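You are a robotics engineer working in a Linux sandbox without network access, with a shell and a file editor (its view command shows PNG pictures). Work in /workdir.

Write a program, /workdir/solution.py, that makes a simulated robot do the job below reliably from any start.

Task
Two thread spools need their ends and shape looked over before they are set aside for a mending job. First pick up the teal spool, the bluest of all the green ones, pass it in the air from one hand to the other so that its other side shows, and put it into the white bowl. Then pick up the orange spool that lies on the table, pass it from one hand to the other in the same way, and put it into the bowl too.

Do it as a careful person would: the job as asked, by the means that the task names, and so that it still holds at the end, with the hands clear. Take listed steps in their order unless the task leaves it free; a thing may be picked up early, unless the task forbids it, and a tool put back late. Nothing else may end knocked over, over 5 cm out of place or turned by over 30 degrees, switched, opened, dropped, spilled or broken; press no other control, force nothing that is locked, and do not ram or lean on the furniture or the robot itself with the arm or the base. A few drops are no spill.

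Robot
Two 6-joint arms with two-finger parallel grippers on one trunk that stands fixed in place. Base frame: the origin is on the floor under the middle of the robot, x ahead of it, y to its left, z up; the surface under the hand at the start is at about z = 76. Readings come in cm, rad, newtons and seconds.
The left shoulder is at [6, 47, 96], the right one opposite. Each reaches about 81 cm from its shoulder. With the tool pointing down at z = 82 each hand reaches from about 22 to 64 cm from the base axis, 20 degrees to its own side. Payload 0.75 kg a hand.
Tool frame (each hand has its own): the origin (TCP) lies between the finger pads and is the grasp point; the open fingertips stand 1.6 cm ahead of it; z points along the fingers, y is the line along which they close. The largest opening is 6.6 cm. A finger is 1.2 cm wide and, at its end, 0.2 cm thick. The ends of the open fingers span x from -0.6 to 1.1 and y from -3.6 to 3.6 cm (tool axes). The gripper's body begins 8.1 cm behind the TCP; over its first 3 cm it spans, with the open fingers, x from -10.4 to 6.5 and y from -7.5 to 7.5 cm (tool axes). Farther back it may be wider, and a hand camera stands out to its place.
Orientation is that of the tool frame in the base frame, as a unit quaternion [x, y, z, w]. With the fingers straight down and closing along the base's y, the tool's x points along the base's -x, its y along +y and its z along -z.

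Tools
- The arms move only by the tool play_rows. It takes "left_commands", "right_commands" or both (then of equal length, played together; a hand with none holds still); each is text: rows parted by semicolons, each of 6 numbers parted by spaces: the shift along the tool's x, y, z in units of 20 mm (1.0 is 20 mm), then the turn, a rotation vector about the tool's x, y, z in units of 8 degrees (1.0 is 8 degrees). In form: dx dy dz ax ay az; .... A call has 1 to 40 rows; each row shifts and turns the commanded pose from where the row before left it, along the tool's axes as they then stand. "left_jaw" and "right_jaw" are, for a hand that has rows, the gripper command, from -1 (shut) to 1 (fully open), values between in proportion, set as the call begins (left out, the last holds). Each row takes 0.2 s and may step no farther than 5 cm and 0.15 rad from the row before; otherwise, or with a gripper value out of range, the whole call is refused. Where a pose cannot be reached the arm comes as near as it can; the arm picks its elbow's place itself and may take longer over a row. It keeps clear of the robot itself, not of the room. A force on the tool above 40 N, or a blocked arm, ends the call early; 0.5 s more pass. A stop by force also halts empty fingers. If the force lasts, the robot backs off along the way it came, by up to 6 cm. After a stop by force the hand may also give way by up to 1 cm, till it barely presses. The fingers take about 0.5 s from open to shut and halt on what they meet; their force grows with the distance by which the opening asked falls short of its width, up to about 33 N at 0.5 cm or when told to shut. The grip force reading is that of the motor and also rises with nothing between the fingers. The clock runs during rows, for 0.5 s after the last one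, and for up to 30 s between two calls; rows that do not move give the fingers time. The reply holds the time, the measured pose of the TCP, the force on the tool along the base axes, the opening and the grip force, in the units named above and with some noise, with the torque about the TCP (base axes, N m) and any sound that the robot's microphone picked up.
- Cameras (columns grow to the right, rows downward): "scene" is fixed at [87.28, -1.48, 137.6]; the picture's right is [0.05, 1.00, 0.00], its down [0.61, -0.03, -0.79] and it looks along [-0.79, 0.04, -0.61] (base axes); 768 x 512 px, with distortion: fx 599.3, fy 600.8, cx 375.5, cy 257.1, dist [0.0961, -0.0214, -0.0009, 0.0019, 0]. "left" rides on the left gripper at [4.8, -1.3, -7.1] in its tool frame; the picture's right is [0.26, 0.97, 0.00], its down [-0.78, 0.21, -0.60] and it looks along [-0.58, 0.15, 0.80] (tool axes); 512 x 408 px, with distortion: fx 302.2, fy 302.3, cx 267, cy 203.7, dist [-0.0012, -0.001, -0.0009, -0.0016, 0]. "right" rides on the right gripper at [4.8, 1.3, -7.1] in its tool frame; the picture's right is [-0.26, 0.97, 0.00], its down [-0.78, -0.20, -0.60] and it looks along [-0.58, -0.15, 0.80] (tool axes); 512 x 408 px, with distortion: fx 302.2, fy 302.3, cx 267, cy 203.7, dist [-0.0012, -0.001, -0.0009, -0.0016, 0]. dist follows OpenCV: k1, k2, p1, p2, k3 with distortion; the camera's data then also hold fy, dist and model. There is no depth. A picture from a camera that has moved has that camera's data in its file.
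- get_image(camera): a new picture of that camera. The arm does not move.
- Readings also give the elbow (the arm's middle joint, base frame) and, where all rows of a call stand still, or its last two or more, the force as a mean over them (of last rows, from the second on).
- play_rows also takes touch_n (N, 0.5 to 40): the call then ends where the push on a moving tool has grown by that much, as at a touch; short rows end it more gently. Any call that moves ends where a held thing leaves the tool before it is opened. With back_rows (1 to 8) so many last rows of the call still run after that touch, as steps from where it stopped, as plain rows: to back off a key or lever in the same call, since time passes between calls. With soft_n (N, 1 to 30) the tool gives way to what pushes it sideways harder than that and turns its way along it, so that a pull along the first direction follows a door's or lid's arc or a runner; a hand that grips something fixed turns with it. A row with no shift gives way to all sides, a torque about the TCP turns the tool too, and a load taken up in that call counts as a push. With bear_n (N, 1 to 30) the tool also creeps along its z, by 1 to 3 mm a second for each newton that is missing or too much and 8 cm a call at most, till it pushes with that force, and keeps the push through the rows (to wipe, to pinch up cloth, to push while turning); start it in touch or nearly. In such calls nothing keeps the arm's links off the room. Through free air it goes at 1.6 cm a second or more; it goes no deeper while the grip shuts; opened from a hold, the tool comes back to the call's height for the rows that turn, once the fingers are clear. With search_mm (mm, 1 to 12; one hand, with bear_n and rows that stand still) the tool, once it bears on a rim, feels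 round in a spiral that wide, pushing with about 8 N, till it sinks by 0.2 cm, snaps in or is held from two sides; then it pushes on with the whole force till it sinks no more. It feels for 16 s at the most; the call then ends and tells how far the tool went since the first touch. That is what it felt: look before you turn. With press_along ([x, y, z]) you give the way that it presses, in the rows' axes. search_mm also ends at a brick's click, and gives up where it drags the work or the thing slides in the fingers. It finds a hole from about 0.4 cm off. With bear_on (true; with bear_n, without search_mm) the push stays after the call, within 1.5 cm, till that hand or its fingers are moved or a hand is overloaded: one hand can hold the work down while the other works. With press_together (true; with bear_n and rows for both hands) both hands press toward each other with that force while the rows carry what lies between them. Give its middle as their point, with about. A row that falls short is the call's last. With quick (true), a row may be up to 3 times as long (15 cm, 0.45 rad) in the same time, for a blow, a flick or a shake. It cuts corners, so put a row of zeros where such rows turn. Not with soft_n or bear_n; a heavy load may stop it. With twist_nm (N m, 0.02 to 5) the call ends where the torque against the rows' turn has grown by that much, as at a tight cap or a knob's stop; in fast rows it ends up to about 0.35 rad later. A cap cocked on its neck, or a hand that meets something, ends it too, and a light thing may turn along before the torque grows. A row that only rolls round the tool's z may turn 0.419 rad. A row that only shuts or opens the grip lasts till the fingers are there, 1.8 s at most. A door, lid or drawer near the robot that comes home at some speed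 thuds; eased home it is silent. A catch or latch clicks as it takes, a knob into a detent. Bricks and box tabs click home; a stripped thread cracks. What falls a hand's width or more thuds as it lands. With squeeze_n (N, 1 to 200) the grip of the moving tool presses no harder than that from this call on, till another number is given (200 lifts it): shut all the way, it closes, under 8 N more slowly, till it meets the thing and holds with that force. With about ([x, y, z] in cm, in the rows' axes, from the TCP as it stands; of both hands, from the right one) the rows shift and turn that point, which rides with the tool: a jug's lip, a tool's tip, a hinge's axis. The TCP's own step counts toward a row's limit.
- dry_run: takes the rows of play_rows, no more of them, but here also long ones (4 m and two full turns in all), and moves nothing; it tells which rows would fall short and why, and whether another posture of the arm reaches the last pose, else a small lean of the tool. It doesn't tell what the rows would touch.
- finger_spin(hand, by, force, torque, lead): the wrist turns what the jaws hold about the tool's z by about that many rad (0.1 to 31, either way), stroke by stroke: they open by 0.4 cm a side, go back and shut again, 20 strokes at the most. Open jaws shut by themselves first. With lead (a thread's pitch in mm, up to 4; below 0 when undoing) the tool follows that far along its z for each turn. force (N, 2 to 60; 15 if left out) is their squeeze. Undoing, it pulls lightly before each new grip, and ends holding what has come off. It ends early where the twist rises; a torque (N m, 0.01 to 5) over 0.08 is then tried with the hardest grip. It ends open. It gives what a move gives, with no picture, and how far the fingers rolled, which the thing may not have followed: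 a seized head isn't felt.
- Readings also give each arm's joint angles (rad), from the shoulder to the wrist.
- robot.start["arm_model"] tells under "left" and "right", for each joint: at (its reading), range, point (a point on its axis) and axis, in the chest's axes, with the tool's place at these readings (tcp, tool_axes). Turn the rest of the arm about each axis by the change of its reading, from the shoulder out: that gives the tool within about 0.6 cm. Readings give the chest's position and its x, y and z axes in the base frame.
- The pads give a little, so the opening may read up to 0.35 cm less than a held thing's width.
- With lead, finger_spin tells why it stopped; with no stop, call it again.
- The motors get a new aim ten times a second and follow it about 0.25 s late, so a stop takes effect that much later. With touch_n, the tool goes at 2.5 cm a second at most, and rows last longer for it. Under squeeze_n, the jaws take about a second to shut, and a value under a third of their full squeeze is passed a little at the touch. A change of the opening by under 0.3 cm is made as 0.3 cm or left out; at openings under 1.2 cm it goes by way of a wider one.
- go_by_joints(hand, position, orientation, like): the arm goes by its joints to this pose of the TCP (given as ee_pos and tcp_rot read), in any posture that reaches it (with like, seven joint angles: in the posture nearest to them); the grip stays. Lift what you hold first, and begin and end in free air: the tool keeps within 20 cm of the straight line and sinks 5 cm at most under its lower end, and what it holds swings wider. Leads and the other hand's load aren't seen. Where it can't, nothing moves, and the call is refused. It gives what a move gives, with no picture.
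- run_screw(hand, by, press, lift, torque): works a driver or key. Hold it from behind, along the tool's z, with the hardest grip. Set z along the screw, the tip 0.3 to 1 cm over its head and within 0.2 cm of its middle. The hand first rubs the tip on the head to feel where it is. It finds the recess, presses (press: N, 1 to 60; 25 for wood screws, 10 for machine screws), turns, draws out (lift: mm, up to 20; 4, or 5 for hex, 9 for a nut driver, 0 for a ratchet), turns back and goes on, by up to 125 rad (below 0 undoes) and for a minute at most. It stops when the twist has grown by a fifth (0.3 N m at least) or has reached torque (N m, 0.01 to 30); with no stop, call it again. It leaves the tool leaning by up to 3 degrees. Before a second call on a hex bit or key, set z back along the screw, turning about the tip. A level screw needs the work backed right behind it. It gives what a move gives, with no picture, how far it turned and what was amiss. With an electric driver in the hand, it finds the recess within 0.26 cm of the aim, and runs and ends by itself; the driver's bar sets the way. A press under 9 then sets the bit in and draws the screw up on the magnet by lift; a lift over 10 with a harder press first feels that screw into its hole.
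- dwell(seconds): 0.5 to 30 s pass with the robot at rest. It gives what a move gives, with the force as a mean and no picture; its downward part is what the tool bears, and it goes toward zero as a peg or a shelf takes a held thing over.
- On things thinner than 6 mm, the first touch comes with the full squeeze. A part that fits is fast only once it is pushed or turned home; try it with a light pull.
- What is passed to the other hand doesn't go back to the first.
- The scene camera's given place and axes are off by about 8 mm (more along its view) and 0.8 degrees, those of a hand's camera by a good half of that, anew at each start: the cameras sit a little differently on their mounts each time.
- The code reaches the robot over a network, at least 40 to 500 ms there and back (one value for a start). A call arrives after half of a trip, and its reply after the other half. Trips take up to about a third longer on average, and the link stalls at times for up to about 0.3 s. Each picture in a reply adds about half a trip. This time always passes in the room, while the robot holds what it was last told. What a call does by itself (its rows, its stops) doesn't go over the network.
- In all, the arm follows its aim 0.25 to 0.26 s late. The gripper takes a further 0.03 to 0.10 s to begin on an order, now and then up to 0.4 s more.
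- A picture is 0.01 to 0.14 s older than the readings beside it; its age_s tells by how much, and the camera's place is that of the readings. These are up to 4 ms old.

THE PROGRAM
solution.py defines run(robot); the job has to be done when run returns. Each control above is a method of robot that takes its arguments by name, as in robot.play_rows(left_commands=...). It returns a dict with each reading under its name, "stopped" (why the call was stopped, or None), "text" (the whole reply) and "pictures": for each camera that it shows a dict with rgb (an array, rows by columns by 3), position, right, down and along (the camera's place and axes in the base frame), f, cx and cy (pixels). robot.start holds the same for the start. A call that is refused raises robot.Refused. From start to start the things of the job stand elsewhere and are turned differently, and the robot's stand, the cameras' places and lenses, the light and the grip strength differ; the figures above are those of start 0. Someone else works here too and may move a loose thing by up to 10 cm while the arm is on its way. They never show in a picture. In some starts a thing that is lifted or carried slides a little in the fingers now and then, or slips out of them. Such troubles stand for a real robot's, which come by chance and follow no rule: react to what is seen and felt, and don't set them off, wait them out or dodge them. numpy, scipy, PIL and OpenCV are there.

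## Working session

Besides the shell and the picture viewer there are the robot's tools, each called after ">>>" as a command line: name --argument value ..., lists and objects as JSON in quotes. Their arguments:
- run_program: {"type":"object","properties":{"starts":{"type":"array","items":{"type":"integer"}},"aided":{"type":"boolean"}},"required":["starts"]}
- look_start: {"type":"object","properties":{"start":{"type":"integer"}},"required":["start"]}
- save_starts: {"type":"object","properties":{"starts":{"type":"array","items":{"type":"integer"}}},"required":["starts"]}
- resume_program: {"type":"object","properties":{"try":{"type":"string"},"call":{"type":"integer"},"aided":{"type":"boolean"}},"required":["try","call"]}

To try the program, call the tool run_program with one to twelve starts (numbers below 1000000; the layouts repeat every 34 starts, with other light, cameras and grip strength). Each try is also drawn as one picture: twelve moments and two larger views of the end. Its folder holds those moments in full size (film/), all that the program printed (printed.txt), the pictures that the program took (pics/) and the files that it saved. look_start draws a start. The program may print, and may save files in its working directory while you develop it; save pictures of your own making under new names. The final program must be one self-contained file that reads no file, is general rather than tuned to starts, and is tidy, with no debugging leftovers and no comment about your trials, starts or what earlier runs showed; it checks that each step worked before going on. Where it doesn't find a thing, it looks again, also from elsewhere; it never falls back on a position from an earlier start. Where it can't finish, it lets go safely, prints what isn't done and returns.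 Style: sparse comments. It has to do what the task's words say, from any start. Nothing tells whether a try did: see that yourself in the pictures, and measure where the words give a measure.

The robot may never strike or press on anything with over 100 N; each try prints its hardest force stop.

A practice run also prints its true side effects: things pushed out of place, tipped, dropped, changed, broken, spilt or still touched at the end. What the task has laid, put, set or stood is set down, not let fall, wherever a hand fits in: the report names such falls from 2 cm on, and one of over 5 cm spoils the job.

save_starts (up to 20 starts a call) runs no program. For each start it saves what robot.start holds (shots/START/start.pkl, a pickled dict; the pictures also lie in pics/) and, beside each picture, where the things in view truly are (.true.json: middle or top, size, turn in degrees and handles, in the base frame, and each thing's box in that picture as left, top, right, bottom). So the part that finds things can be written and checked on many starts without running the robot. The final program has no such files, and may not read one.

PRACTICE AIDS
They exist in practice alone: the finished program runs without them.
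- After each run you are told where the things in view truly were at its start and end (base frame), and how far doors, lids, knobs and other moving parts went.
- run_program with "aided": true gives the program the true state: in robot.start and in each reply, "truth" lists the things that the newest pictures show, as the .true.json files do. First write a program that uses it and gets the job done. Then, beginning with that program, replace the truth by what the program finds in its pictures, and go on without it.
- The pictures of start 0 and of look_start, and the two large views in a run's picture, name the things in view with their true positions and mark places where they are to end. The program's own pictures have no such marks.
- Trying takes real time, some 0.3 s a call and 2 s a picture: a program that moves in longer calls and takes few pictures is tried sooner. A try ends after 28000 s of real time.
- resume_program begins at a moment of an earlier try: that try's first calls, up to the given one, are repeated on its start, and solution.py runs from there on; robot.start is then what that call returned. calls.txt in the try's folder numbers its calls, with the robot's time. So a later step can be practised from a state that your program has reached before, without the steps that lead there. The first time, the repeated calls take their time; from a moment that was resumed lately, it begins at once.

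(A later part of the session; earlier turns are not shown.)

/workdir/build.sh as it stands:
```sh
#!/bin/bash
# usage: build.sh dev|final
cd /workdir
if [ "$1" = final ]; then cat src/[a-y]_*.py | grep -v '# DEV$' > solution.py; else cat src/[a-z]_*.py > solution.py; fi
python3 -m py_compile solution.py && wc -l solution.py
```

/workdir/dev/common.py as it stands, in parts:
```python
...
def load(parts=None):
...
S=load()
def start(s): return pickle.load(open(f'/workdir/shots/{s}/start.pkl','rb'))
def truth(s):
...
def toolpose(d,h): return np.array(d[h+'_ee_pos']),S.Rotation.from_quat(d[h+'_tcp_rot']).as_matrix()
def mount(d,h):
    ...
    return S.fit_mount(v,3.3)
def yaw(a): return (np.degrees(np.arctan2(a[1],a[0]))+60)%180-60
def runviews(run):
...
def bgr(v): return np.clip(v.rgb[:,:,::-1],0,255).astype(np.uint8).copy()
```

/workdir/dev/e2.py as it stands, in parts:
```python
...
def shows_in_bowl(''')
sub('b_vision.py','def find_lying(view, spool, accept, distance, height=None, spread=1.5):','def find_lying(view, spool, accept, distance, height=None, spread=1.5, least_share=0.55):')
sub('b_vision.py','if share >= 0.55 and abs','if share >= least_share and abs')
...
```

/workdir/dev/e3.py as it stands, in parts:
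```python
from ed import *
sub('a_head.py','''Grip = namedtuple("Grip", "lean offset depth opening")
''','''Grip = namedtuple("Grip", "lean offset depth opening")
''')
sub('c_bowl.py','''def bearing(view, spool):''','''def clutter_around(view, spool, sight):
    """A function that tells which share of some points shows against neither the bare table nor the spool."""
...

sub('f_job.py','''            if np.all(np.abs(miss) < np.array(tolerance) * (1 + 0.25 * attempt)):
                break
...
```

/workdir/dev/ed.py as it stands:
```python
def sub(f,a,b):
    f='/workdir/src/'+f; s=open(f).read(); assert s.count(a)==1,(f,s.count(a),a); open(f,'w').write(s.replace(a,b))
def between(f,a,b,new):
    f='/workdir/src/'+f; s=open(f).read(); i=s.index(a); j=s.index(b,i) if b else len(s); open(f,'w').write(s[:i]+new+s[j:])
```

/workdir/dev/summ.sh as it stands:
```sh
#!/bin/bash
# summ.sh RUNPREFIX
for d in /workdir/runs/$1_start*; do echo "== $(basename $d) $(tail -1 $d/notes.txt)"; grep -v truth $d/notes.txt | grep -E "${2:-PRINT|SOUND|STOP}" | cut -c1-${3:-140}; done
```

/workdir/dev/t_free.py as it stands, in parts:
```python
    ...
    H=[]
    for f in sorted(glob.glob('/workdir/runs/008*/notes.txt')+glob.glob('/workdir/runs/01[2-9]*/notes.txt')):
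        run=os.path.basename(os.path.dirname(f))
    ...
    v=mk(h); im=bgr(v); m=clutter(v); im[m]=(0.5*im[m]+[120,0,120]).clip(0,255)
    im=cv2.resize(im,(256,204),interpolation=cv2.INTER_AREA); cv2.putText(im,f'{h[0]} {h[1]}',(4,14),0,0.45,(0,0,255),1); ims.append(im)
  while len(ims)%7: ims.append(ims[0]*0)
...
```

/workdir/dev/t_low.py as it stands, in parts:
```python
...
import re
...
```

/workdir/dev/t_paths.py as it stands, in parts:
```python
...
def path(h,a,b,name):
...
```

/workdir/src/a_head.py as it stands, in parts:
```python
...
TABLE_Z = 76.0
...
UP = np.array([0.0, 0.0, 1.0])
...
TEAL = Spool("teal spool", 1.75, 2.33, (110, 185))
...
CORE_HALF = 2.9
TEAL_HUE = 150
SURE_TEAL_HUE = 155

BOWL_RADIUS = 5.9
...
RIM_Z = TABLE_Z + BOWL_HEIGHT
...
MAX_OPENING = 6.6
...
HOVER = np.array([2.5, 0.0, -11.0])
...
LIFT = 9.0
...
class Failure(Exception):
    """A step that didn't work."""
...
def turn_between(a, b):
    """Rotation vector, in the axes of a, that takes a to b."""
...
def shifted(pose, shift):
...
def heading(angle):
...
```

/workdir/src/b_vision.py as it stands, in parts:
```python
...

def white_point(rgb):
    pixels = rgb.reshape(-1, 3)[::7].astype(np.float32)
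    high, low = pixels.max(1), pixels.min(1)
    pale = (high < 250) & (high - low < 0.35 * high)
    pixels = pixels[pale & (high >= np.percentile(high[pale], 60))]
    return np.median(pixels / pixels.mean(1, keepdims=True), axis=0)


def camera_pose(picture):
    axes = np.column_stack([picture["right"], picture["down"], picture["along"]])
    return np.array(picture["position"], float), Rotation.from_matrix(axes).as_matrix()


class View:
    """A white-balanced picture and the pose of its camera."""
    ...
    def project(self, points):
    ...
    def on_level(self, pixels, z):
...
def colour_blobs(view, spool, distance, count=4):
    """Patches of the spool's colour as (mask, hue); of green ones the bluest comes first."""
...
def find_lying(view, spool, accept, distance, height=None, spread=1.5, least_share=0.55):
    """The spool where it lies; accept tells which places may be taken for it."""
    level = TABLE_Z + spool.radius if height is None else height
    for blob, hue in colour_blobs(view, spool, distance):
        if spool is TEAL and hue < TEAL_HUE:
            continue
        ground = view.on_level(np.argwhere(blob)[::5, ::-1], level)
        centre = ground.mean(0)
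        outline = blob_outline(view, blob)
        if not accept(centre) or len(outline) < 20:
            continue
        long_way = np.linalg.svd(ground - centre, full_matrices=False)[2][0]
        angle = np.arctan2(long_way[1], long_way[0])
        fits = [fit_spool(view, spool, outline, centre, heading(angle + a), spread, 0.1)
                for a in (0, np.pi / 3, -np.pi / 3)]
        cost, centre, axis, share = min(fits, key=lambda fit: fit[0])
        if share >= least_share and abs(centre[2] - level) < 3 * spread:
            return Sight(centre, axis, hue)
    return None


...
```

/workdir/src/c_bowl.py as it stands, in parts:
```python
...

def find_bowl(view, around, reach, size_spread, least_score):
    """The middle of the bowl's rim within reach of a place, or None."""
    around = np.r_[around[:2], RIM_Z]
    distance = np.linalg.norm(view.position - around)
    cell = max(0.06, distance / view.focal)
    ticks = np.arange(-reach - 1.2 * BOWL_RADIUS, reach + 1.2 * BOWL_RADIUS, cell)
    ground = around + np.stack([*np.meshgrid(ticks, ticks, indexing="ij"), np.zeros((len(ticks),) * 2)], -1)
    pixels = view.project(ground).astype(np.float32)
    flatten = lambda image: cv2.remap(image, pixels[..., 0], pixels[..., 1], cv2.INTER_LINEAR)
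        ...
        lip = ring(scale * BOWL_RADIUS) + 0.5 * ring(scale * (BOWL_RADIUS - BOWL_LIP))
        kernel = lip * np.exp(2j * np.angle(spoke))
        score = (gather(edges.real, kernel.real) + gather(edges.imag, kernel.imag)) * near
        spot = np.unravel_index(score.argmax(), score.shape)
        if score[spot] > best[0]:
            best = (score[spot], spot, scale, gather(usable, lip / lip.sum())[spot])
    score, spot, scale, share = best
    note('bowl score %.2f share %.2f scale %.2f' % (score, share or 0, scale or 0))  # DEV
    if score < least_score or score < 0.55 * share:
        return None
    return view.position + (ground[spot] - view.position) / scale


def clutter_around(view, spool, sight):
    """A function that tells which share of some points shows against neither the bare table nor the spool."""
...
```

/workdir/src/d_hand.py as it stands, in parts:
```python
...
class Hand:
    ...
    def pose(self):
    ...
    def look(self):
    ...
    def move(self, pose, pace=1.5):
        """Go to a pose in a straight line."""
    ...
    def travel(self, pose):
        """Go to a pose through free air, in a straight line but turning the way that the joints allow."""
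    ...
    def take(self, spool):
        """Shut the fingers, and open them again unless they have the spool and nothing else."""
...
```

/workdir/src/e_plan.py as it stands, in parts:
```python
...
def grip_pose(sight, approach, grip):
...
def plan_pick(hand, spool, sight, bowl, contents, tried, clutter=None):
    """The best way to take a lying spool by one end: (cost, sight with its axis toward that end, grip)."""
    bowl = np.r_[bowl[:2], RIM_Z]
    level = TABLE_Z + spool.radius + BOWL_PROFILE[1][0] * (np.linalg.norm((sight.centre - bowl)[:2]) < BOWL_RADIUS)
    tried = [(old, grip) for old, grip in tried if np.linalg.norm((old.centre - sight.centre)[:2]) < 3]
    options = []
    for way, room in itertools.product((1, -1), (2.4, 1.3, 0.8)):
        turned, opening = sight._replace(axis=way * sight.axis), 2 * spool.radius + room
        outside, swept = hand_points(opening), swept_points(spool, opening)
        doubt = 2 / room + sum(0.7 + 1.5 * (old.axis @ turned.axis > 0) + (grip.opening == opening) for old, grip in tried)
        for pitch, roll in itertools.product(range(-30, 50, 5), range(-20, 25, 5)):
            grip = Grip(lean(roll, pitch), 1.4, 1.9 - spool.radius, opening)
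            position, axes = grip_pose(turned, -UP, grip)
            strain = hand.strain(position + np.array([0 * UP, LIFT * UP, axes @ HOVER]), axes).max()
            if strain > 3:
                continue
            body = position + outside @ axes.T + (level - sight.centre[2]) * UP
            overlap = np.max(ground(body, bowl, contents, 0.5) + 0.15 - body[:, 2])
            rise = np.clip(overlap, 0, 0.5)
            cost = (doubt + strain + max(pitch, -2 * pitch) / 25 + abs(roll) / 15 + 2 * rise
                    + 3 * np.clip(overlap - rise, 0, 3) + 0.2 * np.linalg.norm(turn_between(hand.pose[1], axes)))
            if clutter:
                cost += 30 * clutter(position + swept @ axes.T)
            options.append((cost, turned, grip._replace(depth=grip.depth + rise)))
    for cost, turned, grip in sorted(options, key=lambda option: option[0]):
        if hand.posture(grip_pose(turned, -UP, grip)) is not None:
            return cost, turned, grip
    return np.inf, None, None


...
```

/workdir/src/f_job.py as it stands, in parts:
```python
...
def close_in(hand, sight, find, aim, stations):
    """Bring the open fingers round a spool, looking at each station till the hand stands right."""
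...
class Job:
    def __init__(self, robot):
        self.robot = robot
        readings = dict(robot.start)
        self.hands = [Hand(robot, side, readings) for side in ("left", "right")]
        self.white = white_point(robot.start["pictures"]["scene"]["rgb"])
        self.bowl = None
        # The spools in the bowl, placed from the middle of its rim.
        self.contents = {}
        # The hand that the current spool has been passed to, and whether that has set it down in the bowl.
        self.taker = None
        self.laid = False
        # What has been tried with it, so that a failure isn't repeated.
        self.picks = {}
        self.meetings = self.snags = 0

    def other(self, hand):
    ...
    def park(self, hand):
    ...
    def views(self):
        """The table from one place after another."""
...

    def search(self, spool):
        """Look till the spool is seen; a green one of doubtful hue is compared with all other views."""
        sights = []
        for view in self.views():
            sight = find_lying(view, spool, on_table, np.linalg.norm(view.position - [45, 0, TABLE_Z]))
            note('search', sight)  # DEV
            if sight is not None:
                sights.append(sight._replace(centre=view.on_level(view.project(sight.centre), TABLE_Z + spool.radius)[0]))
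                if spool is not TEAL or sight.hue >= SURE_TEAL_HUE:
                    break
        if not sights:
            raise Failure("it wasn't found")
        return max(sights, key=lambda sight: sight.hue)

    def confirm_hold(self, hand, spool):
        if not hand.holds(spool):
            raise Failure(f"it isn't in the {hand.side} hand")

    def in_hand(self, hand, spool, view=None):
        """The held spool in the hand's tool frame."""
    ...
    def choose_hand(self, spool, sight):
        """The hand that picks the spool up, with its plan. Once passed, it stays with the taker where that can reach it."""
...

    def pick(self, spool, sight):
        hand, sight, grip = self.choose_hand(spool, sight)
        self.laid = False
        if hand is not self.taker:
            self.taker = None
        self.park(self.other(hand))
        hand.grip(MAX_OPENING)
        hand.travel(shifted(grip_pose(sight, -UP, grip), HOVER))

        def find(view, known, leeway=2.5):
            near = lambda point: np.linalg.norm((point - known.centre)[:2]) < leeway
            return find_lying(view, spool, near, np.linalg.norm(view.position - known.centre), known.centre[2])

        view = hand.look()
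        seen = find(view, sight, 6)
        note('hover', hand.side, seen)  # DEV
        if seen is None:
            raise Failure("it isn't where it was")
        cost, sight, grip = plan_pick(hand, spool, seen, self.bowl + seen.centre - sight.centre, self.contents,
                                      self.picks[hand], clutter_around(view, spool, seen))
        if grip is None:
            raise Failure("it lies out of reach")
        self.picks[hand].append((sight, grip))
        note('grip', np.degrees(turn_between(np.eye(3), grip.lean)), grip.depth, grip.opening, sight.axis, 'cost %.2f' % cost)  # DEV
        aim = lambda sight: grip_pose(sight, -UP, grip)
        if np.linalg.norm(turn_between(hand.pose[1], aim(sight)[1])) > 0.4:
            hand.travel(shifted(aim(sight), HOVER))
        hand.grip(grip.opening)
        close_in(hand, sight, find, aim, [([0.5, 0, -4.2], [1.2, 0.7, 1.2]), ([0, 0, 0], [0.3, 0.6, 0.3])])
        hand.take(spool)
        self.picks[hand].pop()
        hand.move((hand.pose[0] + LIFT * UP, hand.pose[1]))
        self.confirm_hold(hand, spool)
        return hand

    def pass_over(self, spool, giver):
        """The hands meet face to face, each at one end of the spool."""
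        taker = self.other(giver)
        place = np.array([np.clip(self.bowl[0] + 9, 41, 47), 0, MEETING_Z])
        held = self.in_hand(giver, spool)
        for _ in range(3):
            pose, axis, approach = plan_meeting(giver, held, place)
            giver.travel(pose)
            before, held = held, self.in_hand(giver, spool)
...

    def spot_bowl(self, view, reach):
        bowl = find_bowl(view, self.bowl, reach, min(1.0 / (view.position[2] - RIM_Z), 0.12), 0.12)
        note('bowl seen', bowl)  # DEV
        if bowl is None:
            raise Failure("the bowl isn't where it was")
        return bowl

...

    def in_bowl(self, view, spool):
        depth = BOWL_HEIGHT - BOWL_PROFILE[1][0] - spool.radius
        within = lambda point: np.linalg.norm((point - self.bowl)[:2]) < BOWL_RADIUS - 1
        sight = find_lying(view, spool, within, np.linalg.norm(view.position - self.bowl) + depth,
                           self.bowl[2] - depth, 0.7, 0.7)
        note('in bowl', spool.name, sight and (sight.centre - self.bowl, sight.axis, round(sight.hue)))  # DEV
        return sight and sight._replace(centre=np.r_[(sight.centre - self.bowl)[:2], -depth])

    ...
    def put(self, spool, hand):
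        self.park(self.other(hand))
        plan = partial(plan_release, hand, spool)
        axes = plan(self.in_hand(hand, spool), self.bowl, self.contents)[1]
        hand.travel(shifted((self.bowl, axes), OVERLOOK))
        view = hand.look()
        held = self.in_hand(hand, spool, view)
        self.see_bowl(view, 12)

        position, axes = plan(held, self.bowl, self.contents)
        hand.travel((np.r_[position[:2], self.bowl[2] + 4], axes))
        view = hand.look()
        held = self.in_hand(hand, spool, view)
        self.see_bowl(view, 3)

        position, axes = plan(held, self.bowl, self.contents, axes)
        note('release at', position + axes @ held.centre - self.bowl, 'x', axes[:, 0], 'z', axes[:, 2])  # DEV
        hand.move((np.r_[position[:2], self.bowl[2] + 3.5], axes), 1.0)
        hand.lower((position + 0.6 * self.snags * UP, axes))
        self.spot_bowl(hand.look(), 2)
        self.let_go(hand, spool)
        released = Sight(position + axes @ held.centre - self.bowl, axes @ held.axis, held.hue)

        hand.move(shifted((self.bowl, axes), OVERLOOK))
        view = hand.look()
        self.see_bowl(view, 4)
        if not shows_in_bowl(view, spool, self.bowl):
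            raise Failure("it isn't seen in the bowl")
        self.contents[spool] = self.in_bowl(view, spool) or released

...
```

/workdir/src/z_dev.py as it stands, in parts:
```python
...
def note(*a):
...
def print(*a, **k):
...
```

```bash
cd /workdir/dev; cat > t_wb3.py <<'E'
from common import *
from multiprocessing import Pool
def new(rgb):
    pixels = cv2.blur(rgb, (5, 5)).reshape(-1, 3)[::7].astype(np.float32)
    pixels = pixels[pixels.max(1) < 245]
    pixels = pixels[pixels.sum(1) >= np.percentile(pixels.sum(1), 70)]
    return np.median(pixels / pixels.mean(1, keepdims=True), axis=0)
def one(s):
    d=start(s); out=[]
    for c,pic in d['pictures'].items():
        T=json.load(open(f'/workdir/shots/{s}/pics/000_{c}.true.json'))['things']
        row=[s,c]
        for W in (S.white_point,new):
            w=W(pic['rgb']); v=S.View(pic,w,S.camera_pose(pic))
            def stat(t,lo,hi):
                l,tp,r,b=[int(x) for x in t['box']]; H=v.hue[tp:b,l:r]; m=(H>lo)&(H<hi)&(v.saturation[tp:b,l:r]>0.33)&(v.value[tp:b,l:r]*v.saturation[tp:b,l:r]>8)
                return (np.median(H[m]),np.median(v.saturation[tp:b,l:r][m])) if m.sum()>0.3*m.size and m.sum()>100 else (np.nan,np.nan)
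            te=[stat(t,110,190) for t in T if t['name']=='thread spool' and t['centre'][2]>77.6] or [(np.nan,np.nan)]
            o=[stat(t,5,50) for t in T if t['name']=='thread spool' and t['centre'][2]<77.6] or [(np.nan,np.nan)]
            bl=[h for b,h in S.colour_blobs(v,S.TEAL,70 if c=='scene' else 35,6)]
            oth=[h for h in bl if not abs(h-te[0][0])<1.5] if bl else []
            row.append([*te[0],*o[0],max(oth) if oth else np.nan,w[0]/w[1],w[2]/w[1]])
        out.append(row)
    return out
if __name__=='__main__':
    ss=sorted(int(x) for x in os.listdir('/workdir/shots'))
    R=sum(Pool(4).map(one,ss),[]); pickle.dump(R,open('cache/wb.pkl','wb'))
    for cam in ('scene','left','right'):
        for k in (2,3):
            A=np.array([r[k] for r in R if r[1]==cam]); print(cam,'old' if k==2 else 'new','n',np.sum(~np.isnan(A),0)); print(np.nanpercentile(A,[0,3,50,97,100],axis=0))
E
nproc; python3 t_wb3.py; python3 -c "
import json;print(json.load(open('/workdir/shots/100/pics/000_left.true.json'))['things'][0])"
```

```text
2
{'name': 'thread spool', 'centre': [44.6, -3.4, 77.8], 'size': [3.5, 3.5, 5.6], 'yaw': -60.0, 'tilt': 90, 'foot_top_z': [76.0, 79.5], 'box': [64, 77, 111, 123]}multiprocessing.pool.RemoteTraceback: 
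"""
Traceback (most recent call last):
  File "/workdir/dev/t_wb3.py", line 18, in one
    te=[stat(t,110,190) for t in T if t['name']=='thread spool' and t['centre'][2]>77.6] or [(np.nan,np.nan)]
        ~~~~^^^^^^^^^^^
  File "/workdir/dev/t_wb3.py", line 16, in stat
    l,tp,r,b=[int(x) for x in t['box']]; H=v.hue[tp:b,l:r]; m=(H>lo)&(H<hi)&(v.saturation[tp:b,l:r]>0.33)&(v.value[tp:b,l:r]*v.saturation[tp:b,l:r]>8)
                              ~^^^^^^^
KeyError: 'box'
"""

The above exception was the direct cause of the following exception:

Traceback (most recent call last):
  File "/workdir/dev/t_wb3.py", line 27, in <module>
    R=sum(Pool(4).map(one,ss),[]); pickle.dump(R,open('cache/wb.pkl','wb'))
          ~~~~~~~~~~~^^^^^^^^
KeyError: 'box'
```

```bash
cd /workdir/dev; sed -i "s/^        row=\[s,c\]/        row=[s,c]; T=[t for t in T if 'box' in t]/" t_wb3.py; python3 t_wb3.py
```

```text
scene old n [100 100 100 100  92 100 100]
[[152.25   0.57  22.63   0.69 125.18   1.02   0.87]
 [154.33   0.61  23.11   0.69 126.38   1.03   0.89]
 [157.04   0.66  24.98   0.76 140.66   1.08   0.94]
 [160.44   0.69  26.4    0.79 151.65   1.13   0.99]
 [162.66   0.7   26.68   0.8  154.1    1.17   1.01]]
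scene new n [100 100 100 100  92 100 100]
[[152.25   0.57  22.61   0.69 124.99   1.02   0.86]
 [154.05   0.61  23.12   0.7  126.04   1.03   0.9 ]
 [156.93   0.66  24.98   0.76 140.42   1.08   0.94]
 [160.34   0.69  26.41   0.79 151.57   1.13   0.99]
 [162.6    0.7   26.73   0.8  154.1    1.17   1.02]]
left old n [ 35  35  82  82 100 100 100]
[[151.26   0.51  18.99   0.6  136.18   0.96   0.88]
 [154.1    0.54  21.89   0.67 138.25   1.01   0.9 ]
 [156.55   0.67  24.32   0.77 145.5    1.07   0.95]
 [158.73   0.68  25.75   0.79 158.16   1.12   1.01]
 [159.6    0.69  26.29   0.8  159.5    1.23   1.01]]
left new n [ 35  35  82  82 100 100 100]
[[151.5    0.51  18.94   0.6  136.22   0.96   0.88]
 [153.8    0.54  21.85   0.66 138.28   1.01   0.9 ]
 [156.44   0.67  24.29   0.77 145.51   1.07   0.95]
 [158.56   0.68  25.79   0.79 158.14   1.12   1.01]
 [159.49   0.69  26.33   0.8  159.36   1.24   1.02]]
right old n [ 89  89  67  67  98 100 100]
[[149.21   0.6   19.11   0.69 129.25   0.99   0.85]
 [153.55   0.62  19.3    0.7  129.88   1.02   0.9 ]
 [156.95   0.66  24.21   0.76 139.98   1.08   0.94]
 [159.63   0.69  26.32   0.81 152.08   1.13   0.99]
 [160.64   0.7   26.47   0.82 156.86   1.26   1.01]]
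right new n [ 89  89  67  67  98 100 100]
[[153.3    0.6   19.07   0.69 129.27   0.99   0.81]
 [153.7    0.62  19.18   0.7  130.33   1.02   0.9 ]
 [156.87   0.66  24.14   0.76 139.75   1.09   0.95]
 [159.76   0.69  26.32   0.81 151.91   1.13   0.99]
 [160.38   0.7   26.48   0.82 156.79   1.38   1.01]]
```

```bash
cd /workdir/dev; cat > t_rel.py <<'E'
from common import *
import re
cache='cache/rel.pkl'
if os.path.exists(cache) and len(sys.argv)<2: H=pickle.load(open(cache,'rb'))
else:
    H=[]
    for f in sorted(glob.glob('/workdir/runs/01[2-9]*/notes.txt')):
        run=os.path.basename(os.path.dirname(f)); want={}; bowl=None; low=False
        for l in open(f):
            if ' lower ' in l: low=True
            m=re.match(r'\[(\d+) t=\d+\] bowl seen (.*)',l)
            if m:
                if low: want[int(m[1])]=bowl; low=False
                elif m[2]!='None': bowl=np.array(m[2].strip('[]').split(),float)
        if want:
          for i,c,v,tp,last,r in runviews(run):
            if i in want: H.append((run,i,c,v.rgb.astype(np.float16),v.position,v.axes,v.matrix,v.dist,want[i]))
    pickle.dump(H,open(cache,'wb'))
def mk(h):
    run,i,c,rgb,p,A,M,D,tp=h
    return S.View(dict(rgb=rgb,f=M[0,0],fy=M[1,1],cx=M[0,2],cy=M[1,2],dist=D),np.ones(3),(p,A))
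got=[]; S.note=lambda t:got.append([float(x) for x in t.split()[2::2]])
ims=[]
for h in H:
    v=mk(h); b=h[-1]; got.clear()
    sp=min(1.0/(v.position[2]-81),0.12)
    r=S.find_bowl(v,b,2,sp,0.0)
    for a in np.arange(6): S.find_bowl(v,b+5*S.heading(a),2,sp,0)
    G=np.array(got); print(h[0],h[1],G[0],'%.2f'%(G[0,0]/G[0,1]),'off',None if r is None else r-b,'| false',G[1:,0].max(),(G[1:,0]/np.maximum(G[1:,1],.2)).max().round(2))
    if G[0,0]/G[0,1]<0.68:
        im=bgr(v); ring=v.project(b+5.9*np.array([S.heading(a) for a in np.linspace(0,6.28,60)]))
        for p in ring: cv2.circle(im,tuple(p.astype(int)),1,(0,0,255),-1)
        im=cv2.resize(im,(400,319)); cv2.putText(im,f'{h[0]} {h[1]}',(4,14),0,0.5,(0,0,255),1); ims.append(im)
ims=ims[:8]
while len(ims)%4: ims.append(ims[0]*0)
cv2.imwrite('m.png',np.vstack([np.hstack(ims[i:i+4]) for i in range(0,len(ims),4)]))
E
python3 t_rel.py new
```

```text
012_start10 38 [0.32 0.49 0.88] 0.65 off [ 0.64  0.81 -0.47] | false 0.11 0.44
012_start10 84 [0.44 0.53 0.94] 0.83 off [ 0.25  0.11 -0.1 ] | false 0.11 0.36
012_start18 37 [0.45 0.56 1.03] 0.80 off [ 0.15  0.11 -0.04] | false 0.08 0.4
012_start18 87 [0.6  0.64 1.04] 0.94 off [ 0.08  0.03 -0.13] | false 0.18 0.3
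012_start2 47 [0.32 0.48 0.94] 0.67 off [0.46 0.21 0.08] | false 0.1 0.33
012_start2 96 [0.49 0.61 0.93] 0.80 off [-0.16 -0.4  -0.16] | false 0.15 0.47
012_start26 55 [0.32 0.41 0.99] 0.78 off [ 0.35  0.17 -0.04] | false 0.1 0.3
012_start26 100 [0.26 0.37 1.07] 0.70 off [-0.43  0.67  1.1 ] | false 0.09 0.4
012_start8 42 [0.27 0.45 0.97] 0.60 off [ 0.94  0.53 -0.03] | false 0.08 0.25
012_start8 92 [0.34 0.56 0.88] 0.61 off [ 0.15  0.52 -0.47] | false 0.08 0.4
012_start9 161 [0.34 0.47 0.95] 0.72 off [-0.09 -0.06 -0.02] | false 0.1 0.4
012_start9 227 [0.33 0.44 0.92] 0.75 off [0.5  0.09 0.26] | false 0.11 0.45
013_start11 40 [0.31 0.49 0.88] 0.63 off [ 0.55  0.44 -0.36] | false 0.1 0.45
013_start11 89 [0.45 0.58 0.98] 0.78 off [-0.33 -0.14  0.94] | false 0.13 0.57
013_start13 38 [0.45 0.54 0.96] 0.83 off [ 0.32  0.28 -0.23] | false 0.11 0.32
013_start13 84 [0.37 0.43 0.9 ] 0.86 off [-0.   -0.03  0.02] | false 0.1 0.45
013_start14 38 [0.4  0.5  0.94] 0.80 off [ 0.62  0.11 -0.25] | false 0.11 0.38
013_start14 84 [0.46 0.58 0.96] 0.79 off [ 0.09  0.28 -0.06] | false 0.14 0.41
013_start15 38 [0.38 0.48 0.97] 0.79 off [ 0.35  0.3  -0.17] | false 0.12 0.3
013_start15 84 [0.38 0.47 0.99] 0.81 off [ 0.24 -0.17 -0.08] | false 0.11 0.4
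013_start16 38 [0.34 0.45 1.08] 0.76 off [-0.6   0.14  0.29] | false 0.08 0.33
013_start16 85 [0.51 0.69 0.95] 0.74 off [-0.49  0.33 -0.81] | false 0.18 0.29
013_start17 38 [0.43 0.55 0.94] 0.78 off [ 0.55  0.59 -0.38] | false 0.12 0.41
013_start17 83 [0.36 0.59 0.88] 0.61 off [ 0.69 -0.1  -0.87] | false 0.14 0.41
013_start19 38 [0.31 0.33 0.99] 0.94 off [-0.21 -0.08  0.06] | false 0.11 0.38
013_start19 84 [0.35 0.62 0.88] 0.56 off [ 0.07 -0.21 -0.69] | false 0.11 0.33
013_start20 54 [0.27 0.55 0.89] 0.49 off None | false 0.12 0.44
013_start20 67 [0.28 0.5  1.11] 0.56 off [-0.27 -0.09  0.23] | false 0.11 0.46
013_start20 80 [0.28 0.5  1.06] 0.56 off None | false 0.11 0.39
013_start20 128 [0.32 0.38 0.93] 0.84 off [-0.17  0.05 -0.07] | false 0.09 0.32
013_start9 38 [0.45 0.54 0.94] 0.83 off [ 0.15  0.25 -0.01] | false 0.13 0.52
013_start9 99 [0.45 0.6  0.88] 0.75 off [ 0.61  0.29 -0.51] | false 0.16 0.39
```

View /workdir/dev/m.png

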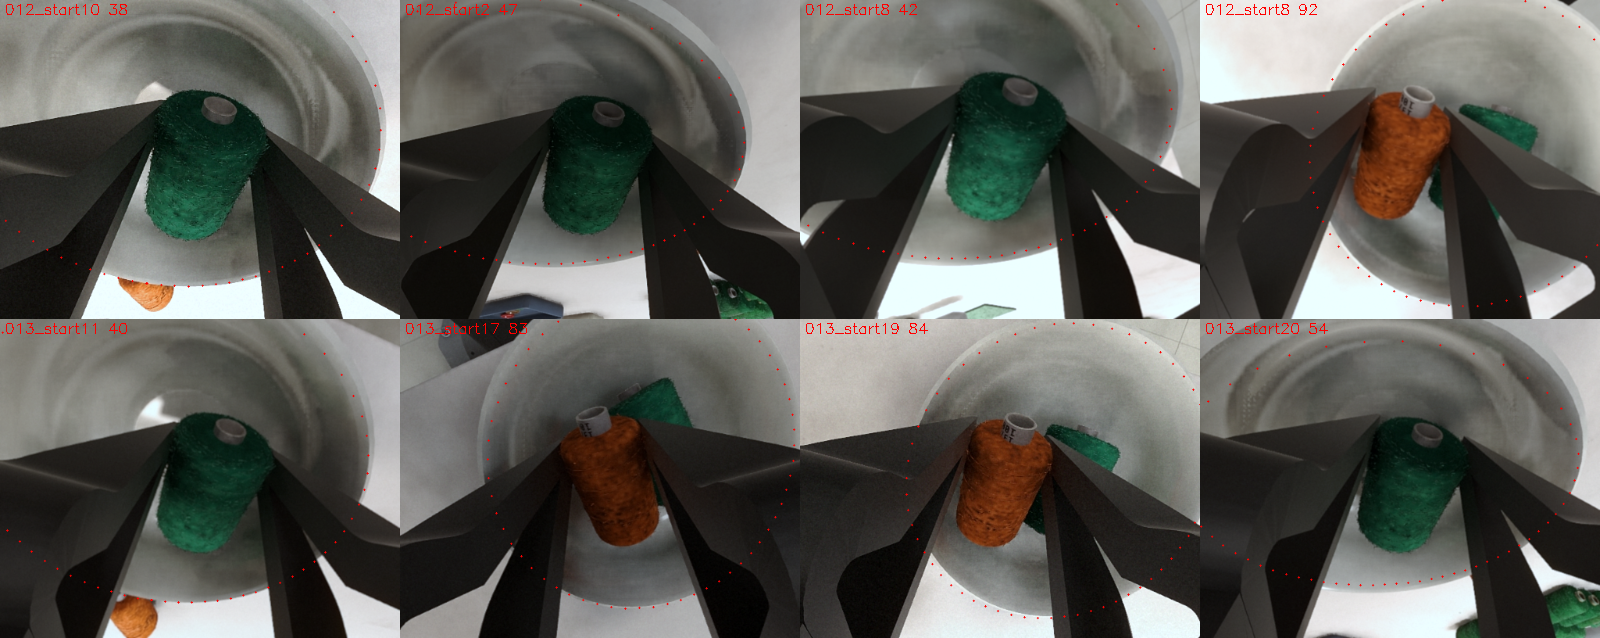

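```bash
cd /workdir/dev; cat > e4.py <<'E'
from ed import *
between('b_vision.py','def white_point(','def camera_pose(','''def white_point(rgb):
    """The camera's colour cast, from the white table that fills the bright part of the picture."""
    pixels = cv2.blur(rgb, (5, 5)).reshape(-1, 3)[::7].astype(np.float32)
    pixels = pixels[pixels.max(1) < 245]
    pixels = pixels[pixels.sum(1) >= np.percentile(pixels.sum(1), 70)]
    return np.median(pixels / pixels.mean(1, keepdims=True), axis=0)


''')
sub('a_head.py','''TEAL_HUE = 150
SURE_TEAL_HUE = 155
''','''TEAL_HUE = 156
LEAST_TEAL_HUE = 147
''')
sub('b_vision.py','hue < TEAL_HUE','hue < LEAST_TEAL_HUE')
sub('c_bowl.py','def find_bowl(view, around, reach, size_spread, least_score):','def find_bowl(view, around, reach, size_spread, least_score, least_match=0.55):')
sub('c_bowl.py','score < 0.55 * share','score < least_match * share')
between('f_job.py','    def search(self, spool):','    def confirm_hold(','''    def search(self, spool):
        """Look till the spool is seen; a green one of doubtful hue is compared with all other views."""
        sights = []
        for view in self.views():
            sight = find_lying(view, spool, on_table, np.linalg.norm(view.position - [45, 0, TABLE_Z]))
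            note('search', sight)  # DEV
            if sight is not None:
                centre = view.on_level(view.project(sight.centre), TABLE_Z + spool.radius)[0]
                sights.append(sight._replace(centre=centre))
                if spool is not TEAL or sight.hue > self.teal_hue - 2:
                    break
        if not sights:
            raise Failure("it wasn't found")
        bluest = max(sights, key=lambda sight: sight.hue)
        if spool is TEAL:
            self.teal_hue = bluest.hue
        return next(sight for sight in sights if np.linalg.norm(sight.centre - bluest.centre) < 7)

''')
sub('f_job.py','''        self.bowl = None
''','''        self.teal_hue = TEAL_HUE
        self.bowl = None
''')
between('f_job.py','    def pick(self, spool, sight):','    def pass_over(','''    def pick(self, spool, sight):
        hand, sight, grip = self.choose_hand(spool, sight)
        self.laid = False
        if hand is not self.taker:
            self.taker = None
        tried = self.picks[hand]
        self.picks[hand] = tried + [(sight, grip)]
        self.park(self.other(hand))
        hand.grip(MAX_OPENING)
        hand.travel(shifted(grip_pose(sight, -UP, grip), HOVER))

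        def find(view, known, leeway=2.5):
            near = lambda point: np.linalg.norm((point - known.centre)[:2]) < leeway
            return find_lying(view, spool, near, np.linalg.norm(view.position - known.centre), known.centre[2])

        view = hand.look()
        seen = find(view, sight, 11)
        note('hover', hand.side, seen)  # DEV
        if seen is None:
            raise Failure("it isn't where it was")
        # A small shift is the cameras' disagreement, which holds for the bowl too.
        shift = seen.centre - sight.centre
        bowl = self.bowl + shift * (np.linalg.norm(shift[:2]) < 3)
        cost, sight, grip = plan_pick(hand, spool, seen, bowl, self.contents, tried, clutter_around(view, spool, seen))
        if grip is None:
            raise Failure("it lies out of reach")
        self.picks[hand] = tried + [(sight, grip)]
        note('grip', np.degrees(turn_between(np.eye(3), grip.lean)), grip.depth, grip.opening, sight.axis, 'cost %.2f' % cost)  # DEV

        aim = lambda sight: grip_pose(sight, -UP, grip)
        position, axes = shifted(aim(sight), HOVER)
        if np.linalg.norm(turn_between(hand.pose[1], axes)) > 0.4 or np.linalg.norm(position - hand.pose[0]) > 4:
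            hand.travel((position, axes))
        hand.grip(grip.opening)
        close_in(hand, sight, find, aim, [([0.5, 0, -4.2], [1.2, 0.7, 1.2]), ([0, 0, 0], [0.3, 0.6, 0.3])])
        hand.take(spool)
        self.picks[hand] = []
        hand.move((hand.pose[0] + LIFT * UP, hand.pose[1]))
        self.confirm_hold(hand, spool)
        return hand

''')
between('f_job.py','    def spot_bowl(','    def in_bowl(','''    def spot_bowl(self, view, reach, *clarity):
        bowl = find_bowl(view, self.bowl, reach, min(1.0 / (view.position[2] - RIM_Z), 0.12), *clarity)
        note('bowl seen', bowl)  # DEV
        if bowl is None:
            raise Failure("the bowl isn't where it was")
        return bowl

    def see_bowl(self, view, reach):
        """Take the bowl and what lies in it from a hand's view."""
        self.bowl = self.spot_bowl(view, reach, 0.12)
        for spool, sight in self.contents.items():
            self.contents[spool] = self.in_bowl(view, spool) or sight

''')
sub('f_job.py','self.spot_bowl(hand.look(), 2)','self.spot_bowl(hand.look(), 2, 0.19, 0.35)')
E
python3 e4.py; cat > t_start.py <<'E'
from common import *
from multiprocessing import Pool
def one(s):
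    d=start(s); T=truth(s); out={'s':s}
    for h in ('left','right'):
        p,R=toolpose(d,h); c,C=S.camera_pose(d['pictures'][h]); m=mount(d,h)
        out[h]=np.r_[m[0]-R.T@(c-p),np.degrees(S.turn_between(R.T@C,m[1]))] if m else np.full(6,np.nan)
    pic=d['pictures']['scene']; v=S.View(pic,S.white_point(pic['rgb']),S.camera_pose(pic))
    for sp,t in zip((S.TEAL,S.ORANGE),T):
        r=S.find_lying(v,sp,S.on_table,np.linalg.norm(v.position-[45,0,76]))
        out[sp.name]=np.r_[(v.on_level(v.project(r.centre),76+sp.radius)[0]-t)[:2],yaw(r.axis)-30,r.hue] if r else np.full(4,np.nan)
    b=S.find_bowl(v,[38,0],24,0.08,0.48)
    out['bowl']=(v.on_level(v.project(b),81)[0]-T[2])[:2] if b is not None else np.full(2,np.nan)
    return out
if __name__=='__main__':
    R=Pool(2).map(one,sorted(int(x) for x in os.listdir('/workdir/shots')))
    for k in R[0]:
        if k=='s': continue
        A=np.array([r[k] for r in R]); print(k,'none:',[r['s'] for r in R if np.isnan(r[k][0])]); print(np.nanpercentile(A,[0,50,100],axis=0))
E
time python3 t_start.py
```

```text
left none: []
[[-0.93 -0.49 -1.16 -0.33 -0.2  -0.6 ]
 [ 0.04  0.07  0.02  0.04  0.03 -0.06]
 [ 1.04  0.86  0.92  0.31  0.29  0.45]]
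right none: []
[[-0.99 -0.55 -1.1  -0.34 -0.26 -0.6 ]
 [-0.    0.    0.03 -0.01  0.03 -0.03]
 [ 1.08  0.81  1.17  0.26  0.3   0.55]]
teal spool none: []
[[ -2.94  -2.23  -3.27 154.03]
 [ -0.12  -0.05   0.26 157.16]
 [  2.39   2.92   9.26 162.71]]
orange spool none: []
[[-3.05 -2.23 -6.72 22.86]
 [-0.2   0.03  0.39 25.34]
 [ 1.95  3.77  8.33 26.85]]
bowl none: []
[[-3.5  -2.99]
 [ 0.13  0.  ]
 [ 2.51  4.3 ]]
real	0m25.666s
user	0m48.737s
sys	0m0.783s
```

```bash
cd /workdir; sed -i 's/np.linalg.norm(shift\[:2\]) < 3)/np.linalg.norm(shift[:2]) < 4.5)/' src/f_job.py; sed -i 's/(old.centre - sight.centre)\[:2\]) < 3\]/(old.centre - sight.centre)[:2]) < 4.5]/' src/e_plan.py; ./build.sh dev; cd dev; python3 t_low.py | grep 013; ./summ.sh 013 'both' 40 | tr '\n' ' '; echo; ./summ.sh 013 'came free' 60 | grep -v == | awk '{print $6}' | tr '\n' ' '
```

```text
1168 solution.py
013_start11 l F0   4.7 | -0.13 F   5.1 | -0.09 F   4.4 |  0.00 F   5.1
013_start11 l F0   8.4 |  0.35 F   8.0 |  0.78 F  17.1
013_start13 l F0   5.2 | -0.10 F   3.7 |  0.09 F   5.2 |  0.03 F   3.2
013_start13 r F0   4.8 | -0.15 F   3.8 |  0.25 F   5.8 |  0.74 F   9.0
013_start14 l F0   5.0 |  0.04 F   5.8 | -0.17 F   2.2 |  0.05 F   4.4
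013_start14 l F0   4.3 |  0.09 F   3.8 |  0.07 F   4.4 |  0.03 F   5.2
013_start15 l F0   5.4 | -0.02 F   4.2 | -0.13 F   4.3 | -0.30 F   4.0
013_start15 l F0   4.2 | -0.08 F   5.5 |  0.16 F   4.4 | -0.17 F   3.2
013_start16 l F0   5.3 |  0.07 F   4.4 |  0.19 F   3.5 | -0.01 F   4.8
013_start16 l F0   4.6 | -0.10 F   2.3 |  0.18 F   5.6 |  0.05 F   5.2
013_start17 l F0   4.5 | -0.03 F   6.4 | -0.12 F   5.1 | -0.02 F   5.2
013_start17 r F0   5.1 |  0.11 F   6.2 | -0.29 F   4.6 |  0.09 F   5.3
013_start19 l F0   5.3 | -0.24 F   4.7 | -0.04 F   5.0 |  0.13 F   6.6
013_start19 l F0   5.7 | -0.11 F   6.2 | -0.05 F   3.4 |  0.02 F   5.0
013_start20 l F0   5.1 | -0.03 F   3.7 | -0.01 F   6.1 |  0.09 F   5.3
013_start20 l F0   4.6 | -0.00 F   4.6 |  0.03 F   5.4 |  0.01 F   4.6
013_start20 l F0   5.6 |  0.00 F   3.4 | -0.02 F   3.5 |  0.11 F   3.8
013_start20 l F0   5.6 | -0.18 F   4.4 |  0.15 F   4.9 |  0.07 F   5.6
013_start9 l F0   5.1 | -0.11 F   3.4 | -0.07 F   4.0 |  0.14 F   4.5
013_start9 r F0   5.5 | -0.01 F   3.9 |  0.10 F   5.9 |  0.38 F   8.8
== 013_start11 [98 t=190] END [26 t=46] both 3.24 3.45 [75 t=144] both 2.76 2.62 == 013_start12 [52 t=35] END == 013_start13 [93 t=154] END [24 t=36] both 3.26 3.38 [69 t=112] both 2.69 2.78 == 013_start14 [93 t=170] END [24 t=42] both 3.31 3.43 [70 t=124] both 2.77 2.77 == 013_start15 [93 t=177] END [24 t=45] both 3.35 3.43 [70 t=132] both 2.77 2.77 == 013_start16 [94 t=180] END [24 t=40] both 3.26 3.25 [70 t=124] both 2.73 2.76 == 013_start17 [92 t=186] END [24 t=46] both 3.19 3.42 [69 t=137] both 2.6 2.8 == 013_start19 [93 t=169] END [24 t=42] both 3.16 3.43 [70 t=127] both 2.74 2.72 == 013_start20 [137 t=248] END [40 t=68] both 3.25 3.4 [114 t=199] both 2.74 2.68 == 013_start9 [108 t=176] END [24 t=36] both 3.2 3.42 [84 t=135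] both 2.82 2.69 
0.153 0.133 0.186 0.225 0.142 0.143 0.154 0.156 0.175 0.166 0.147 0.206 0.138 0.118 0.182 0.233 0.138 0.166 
```

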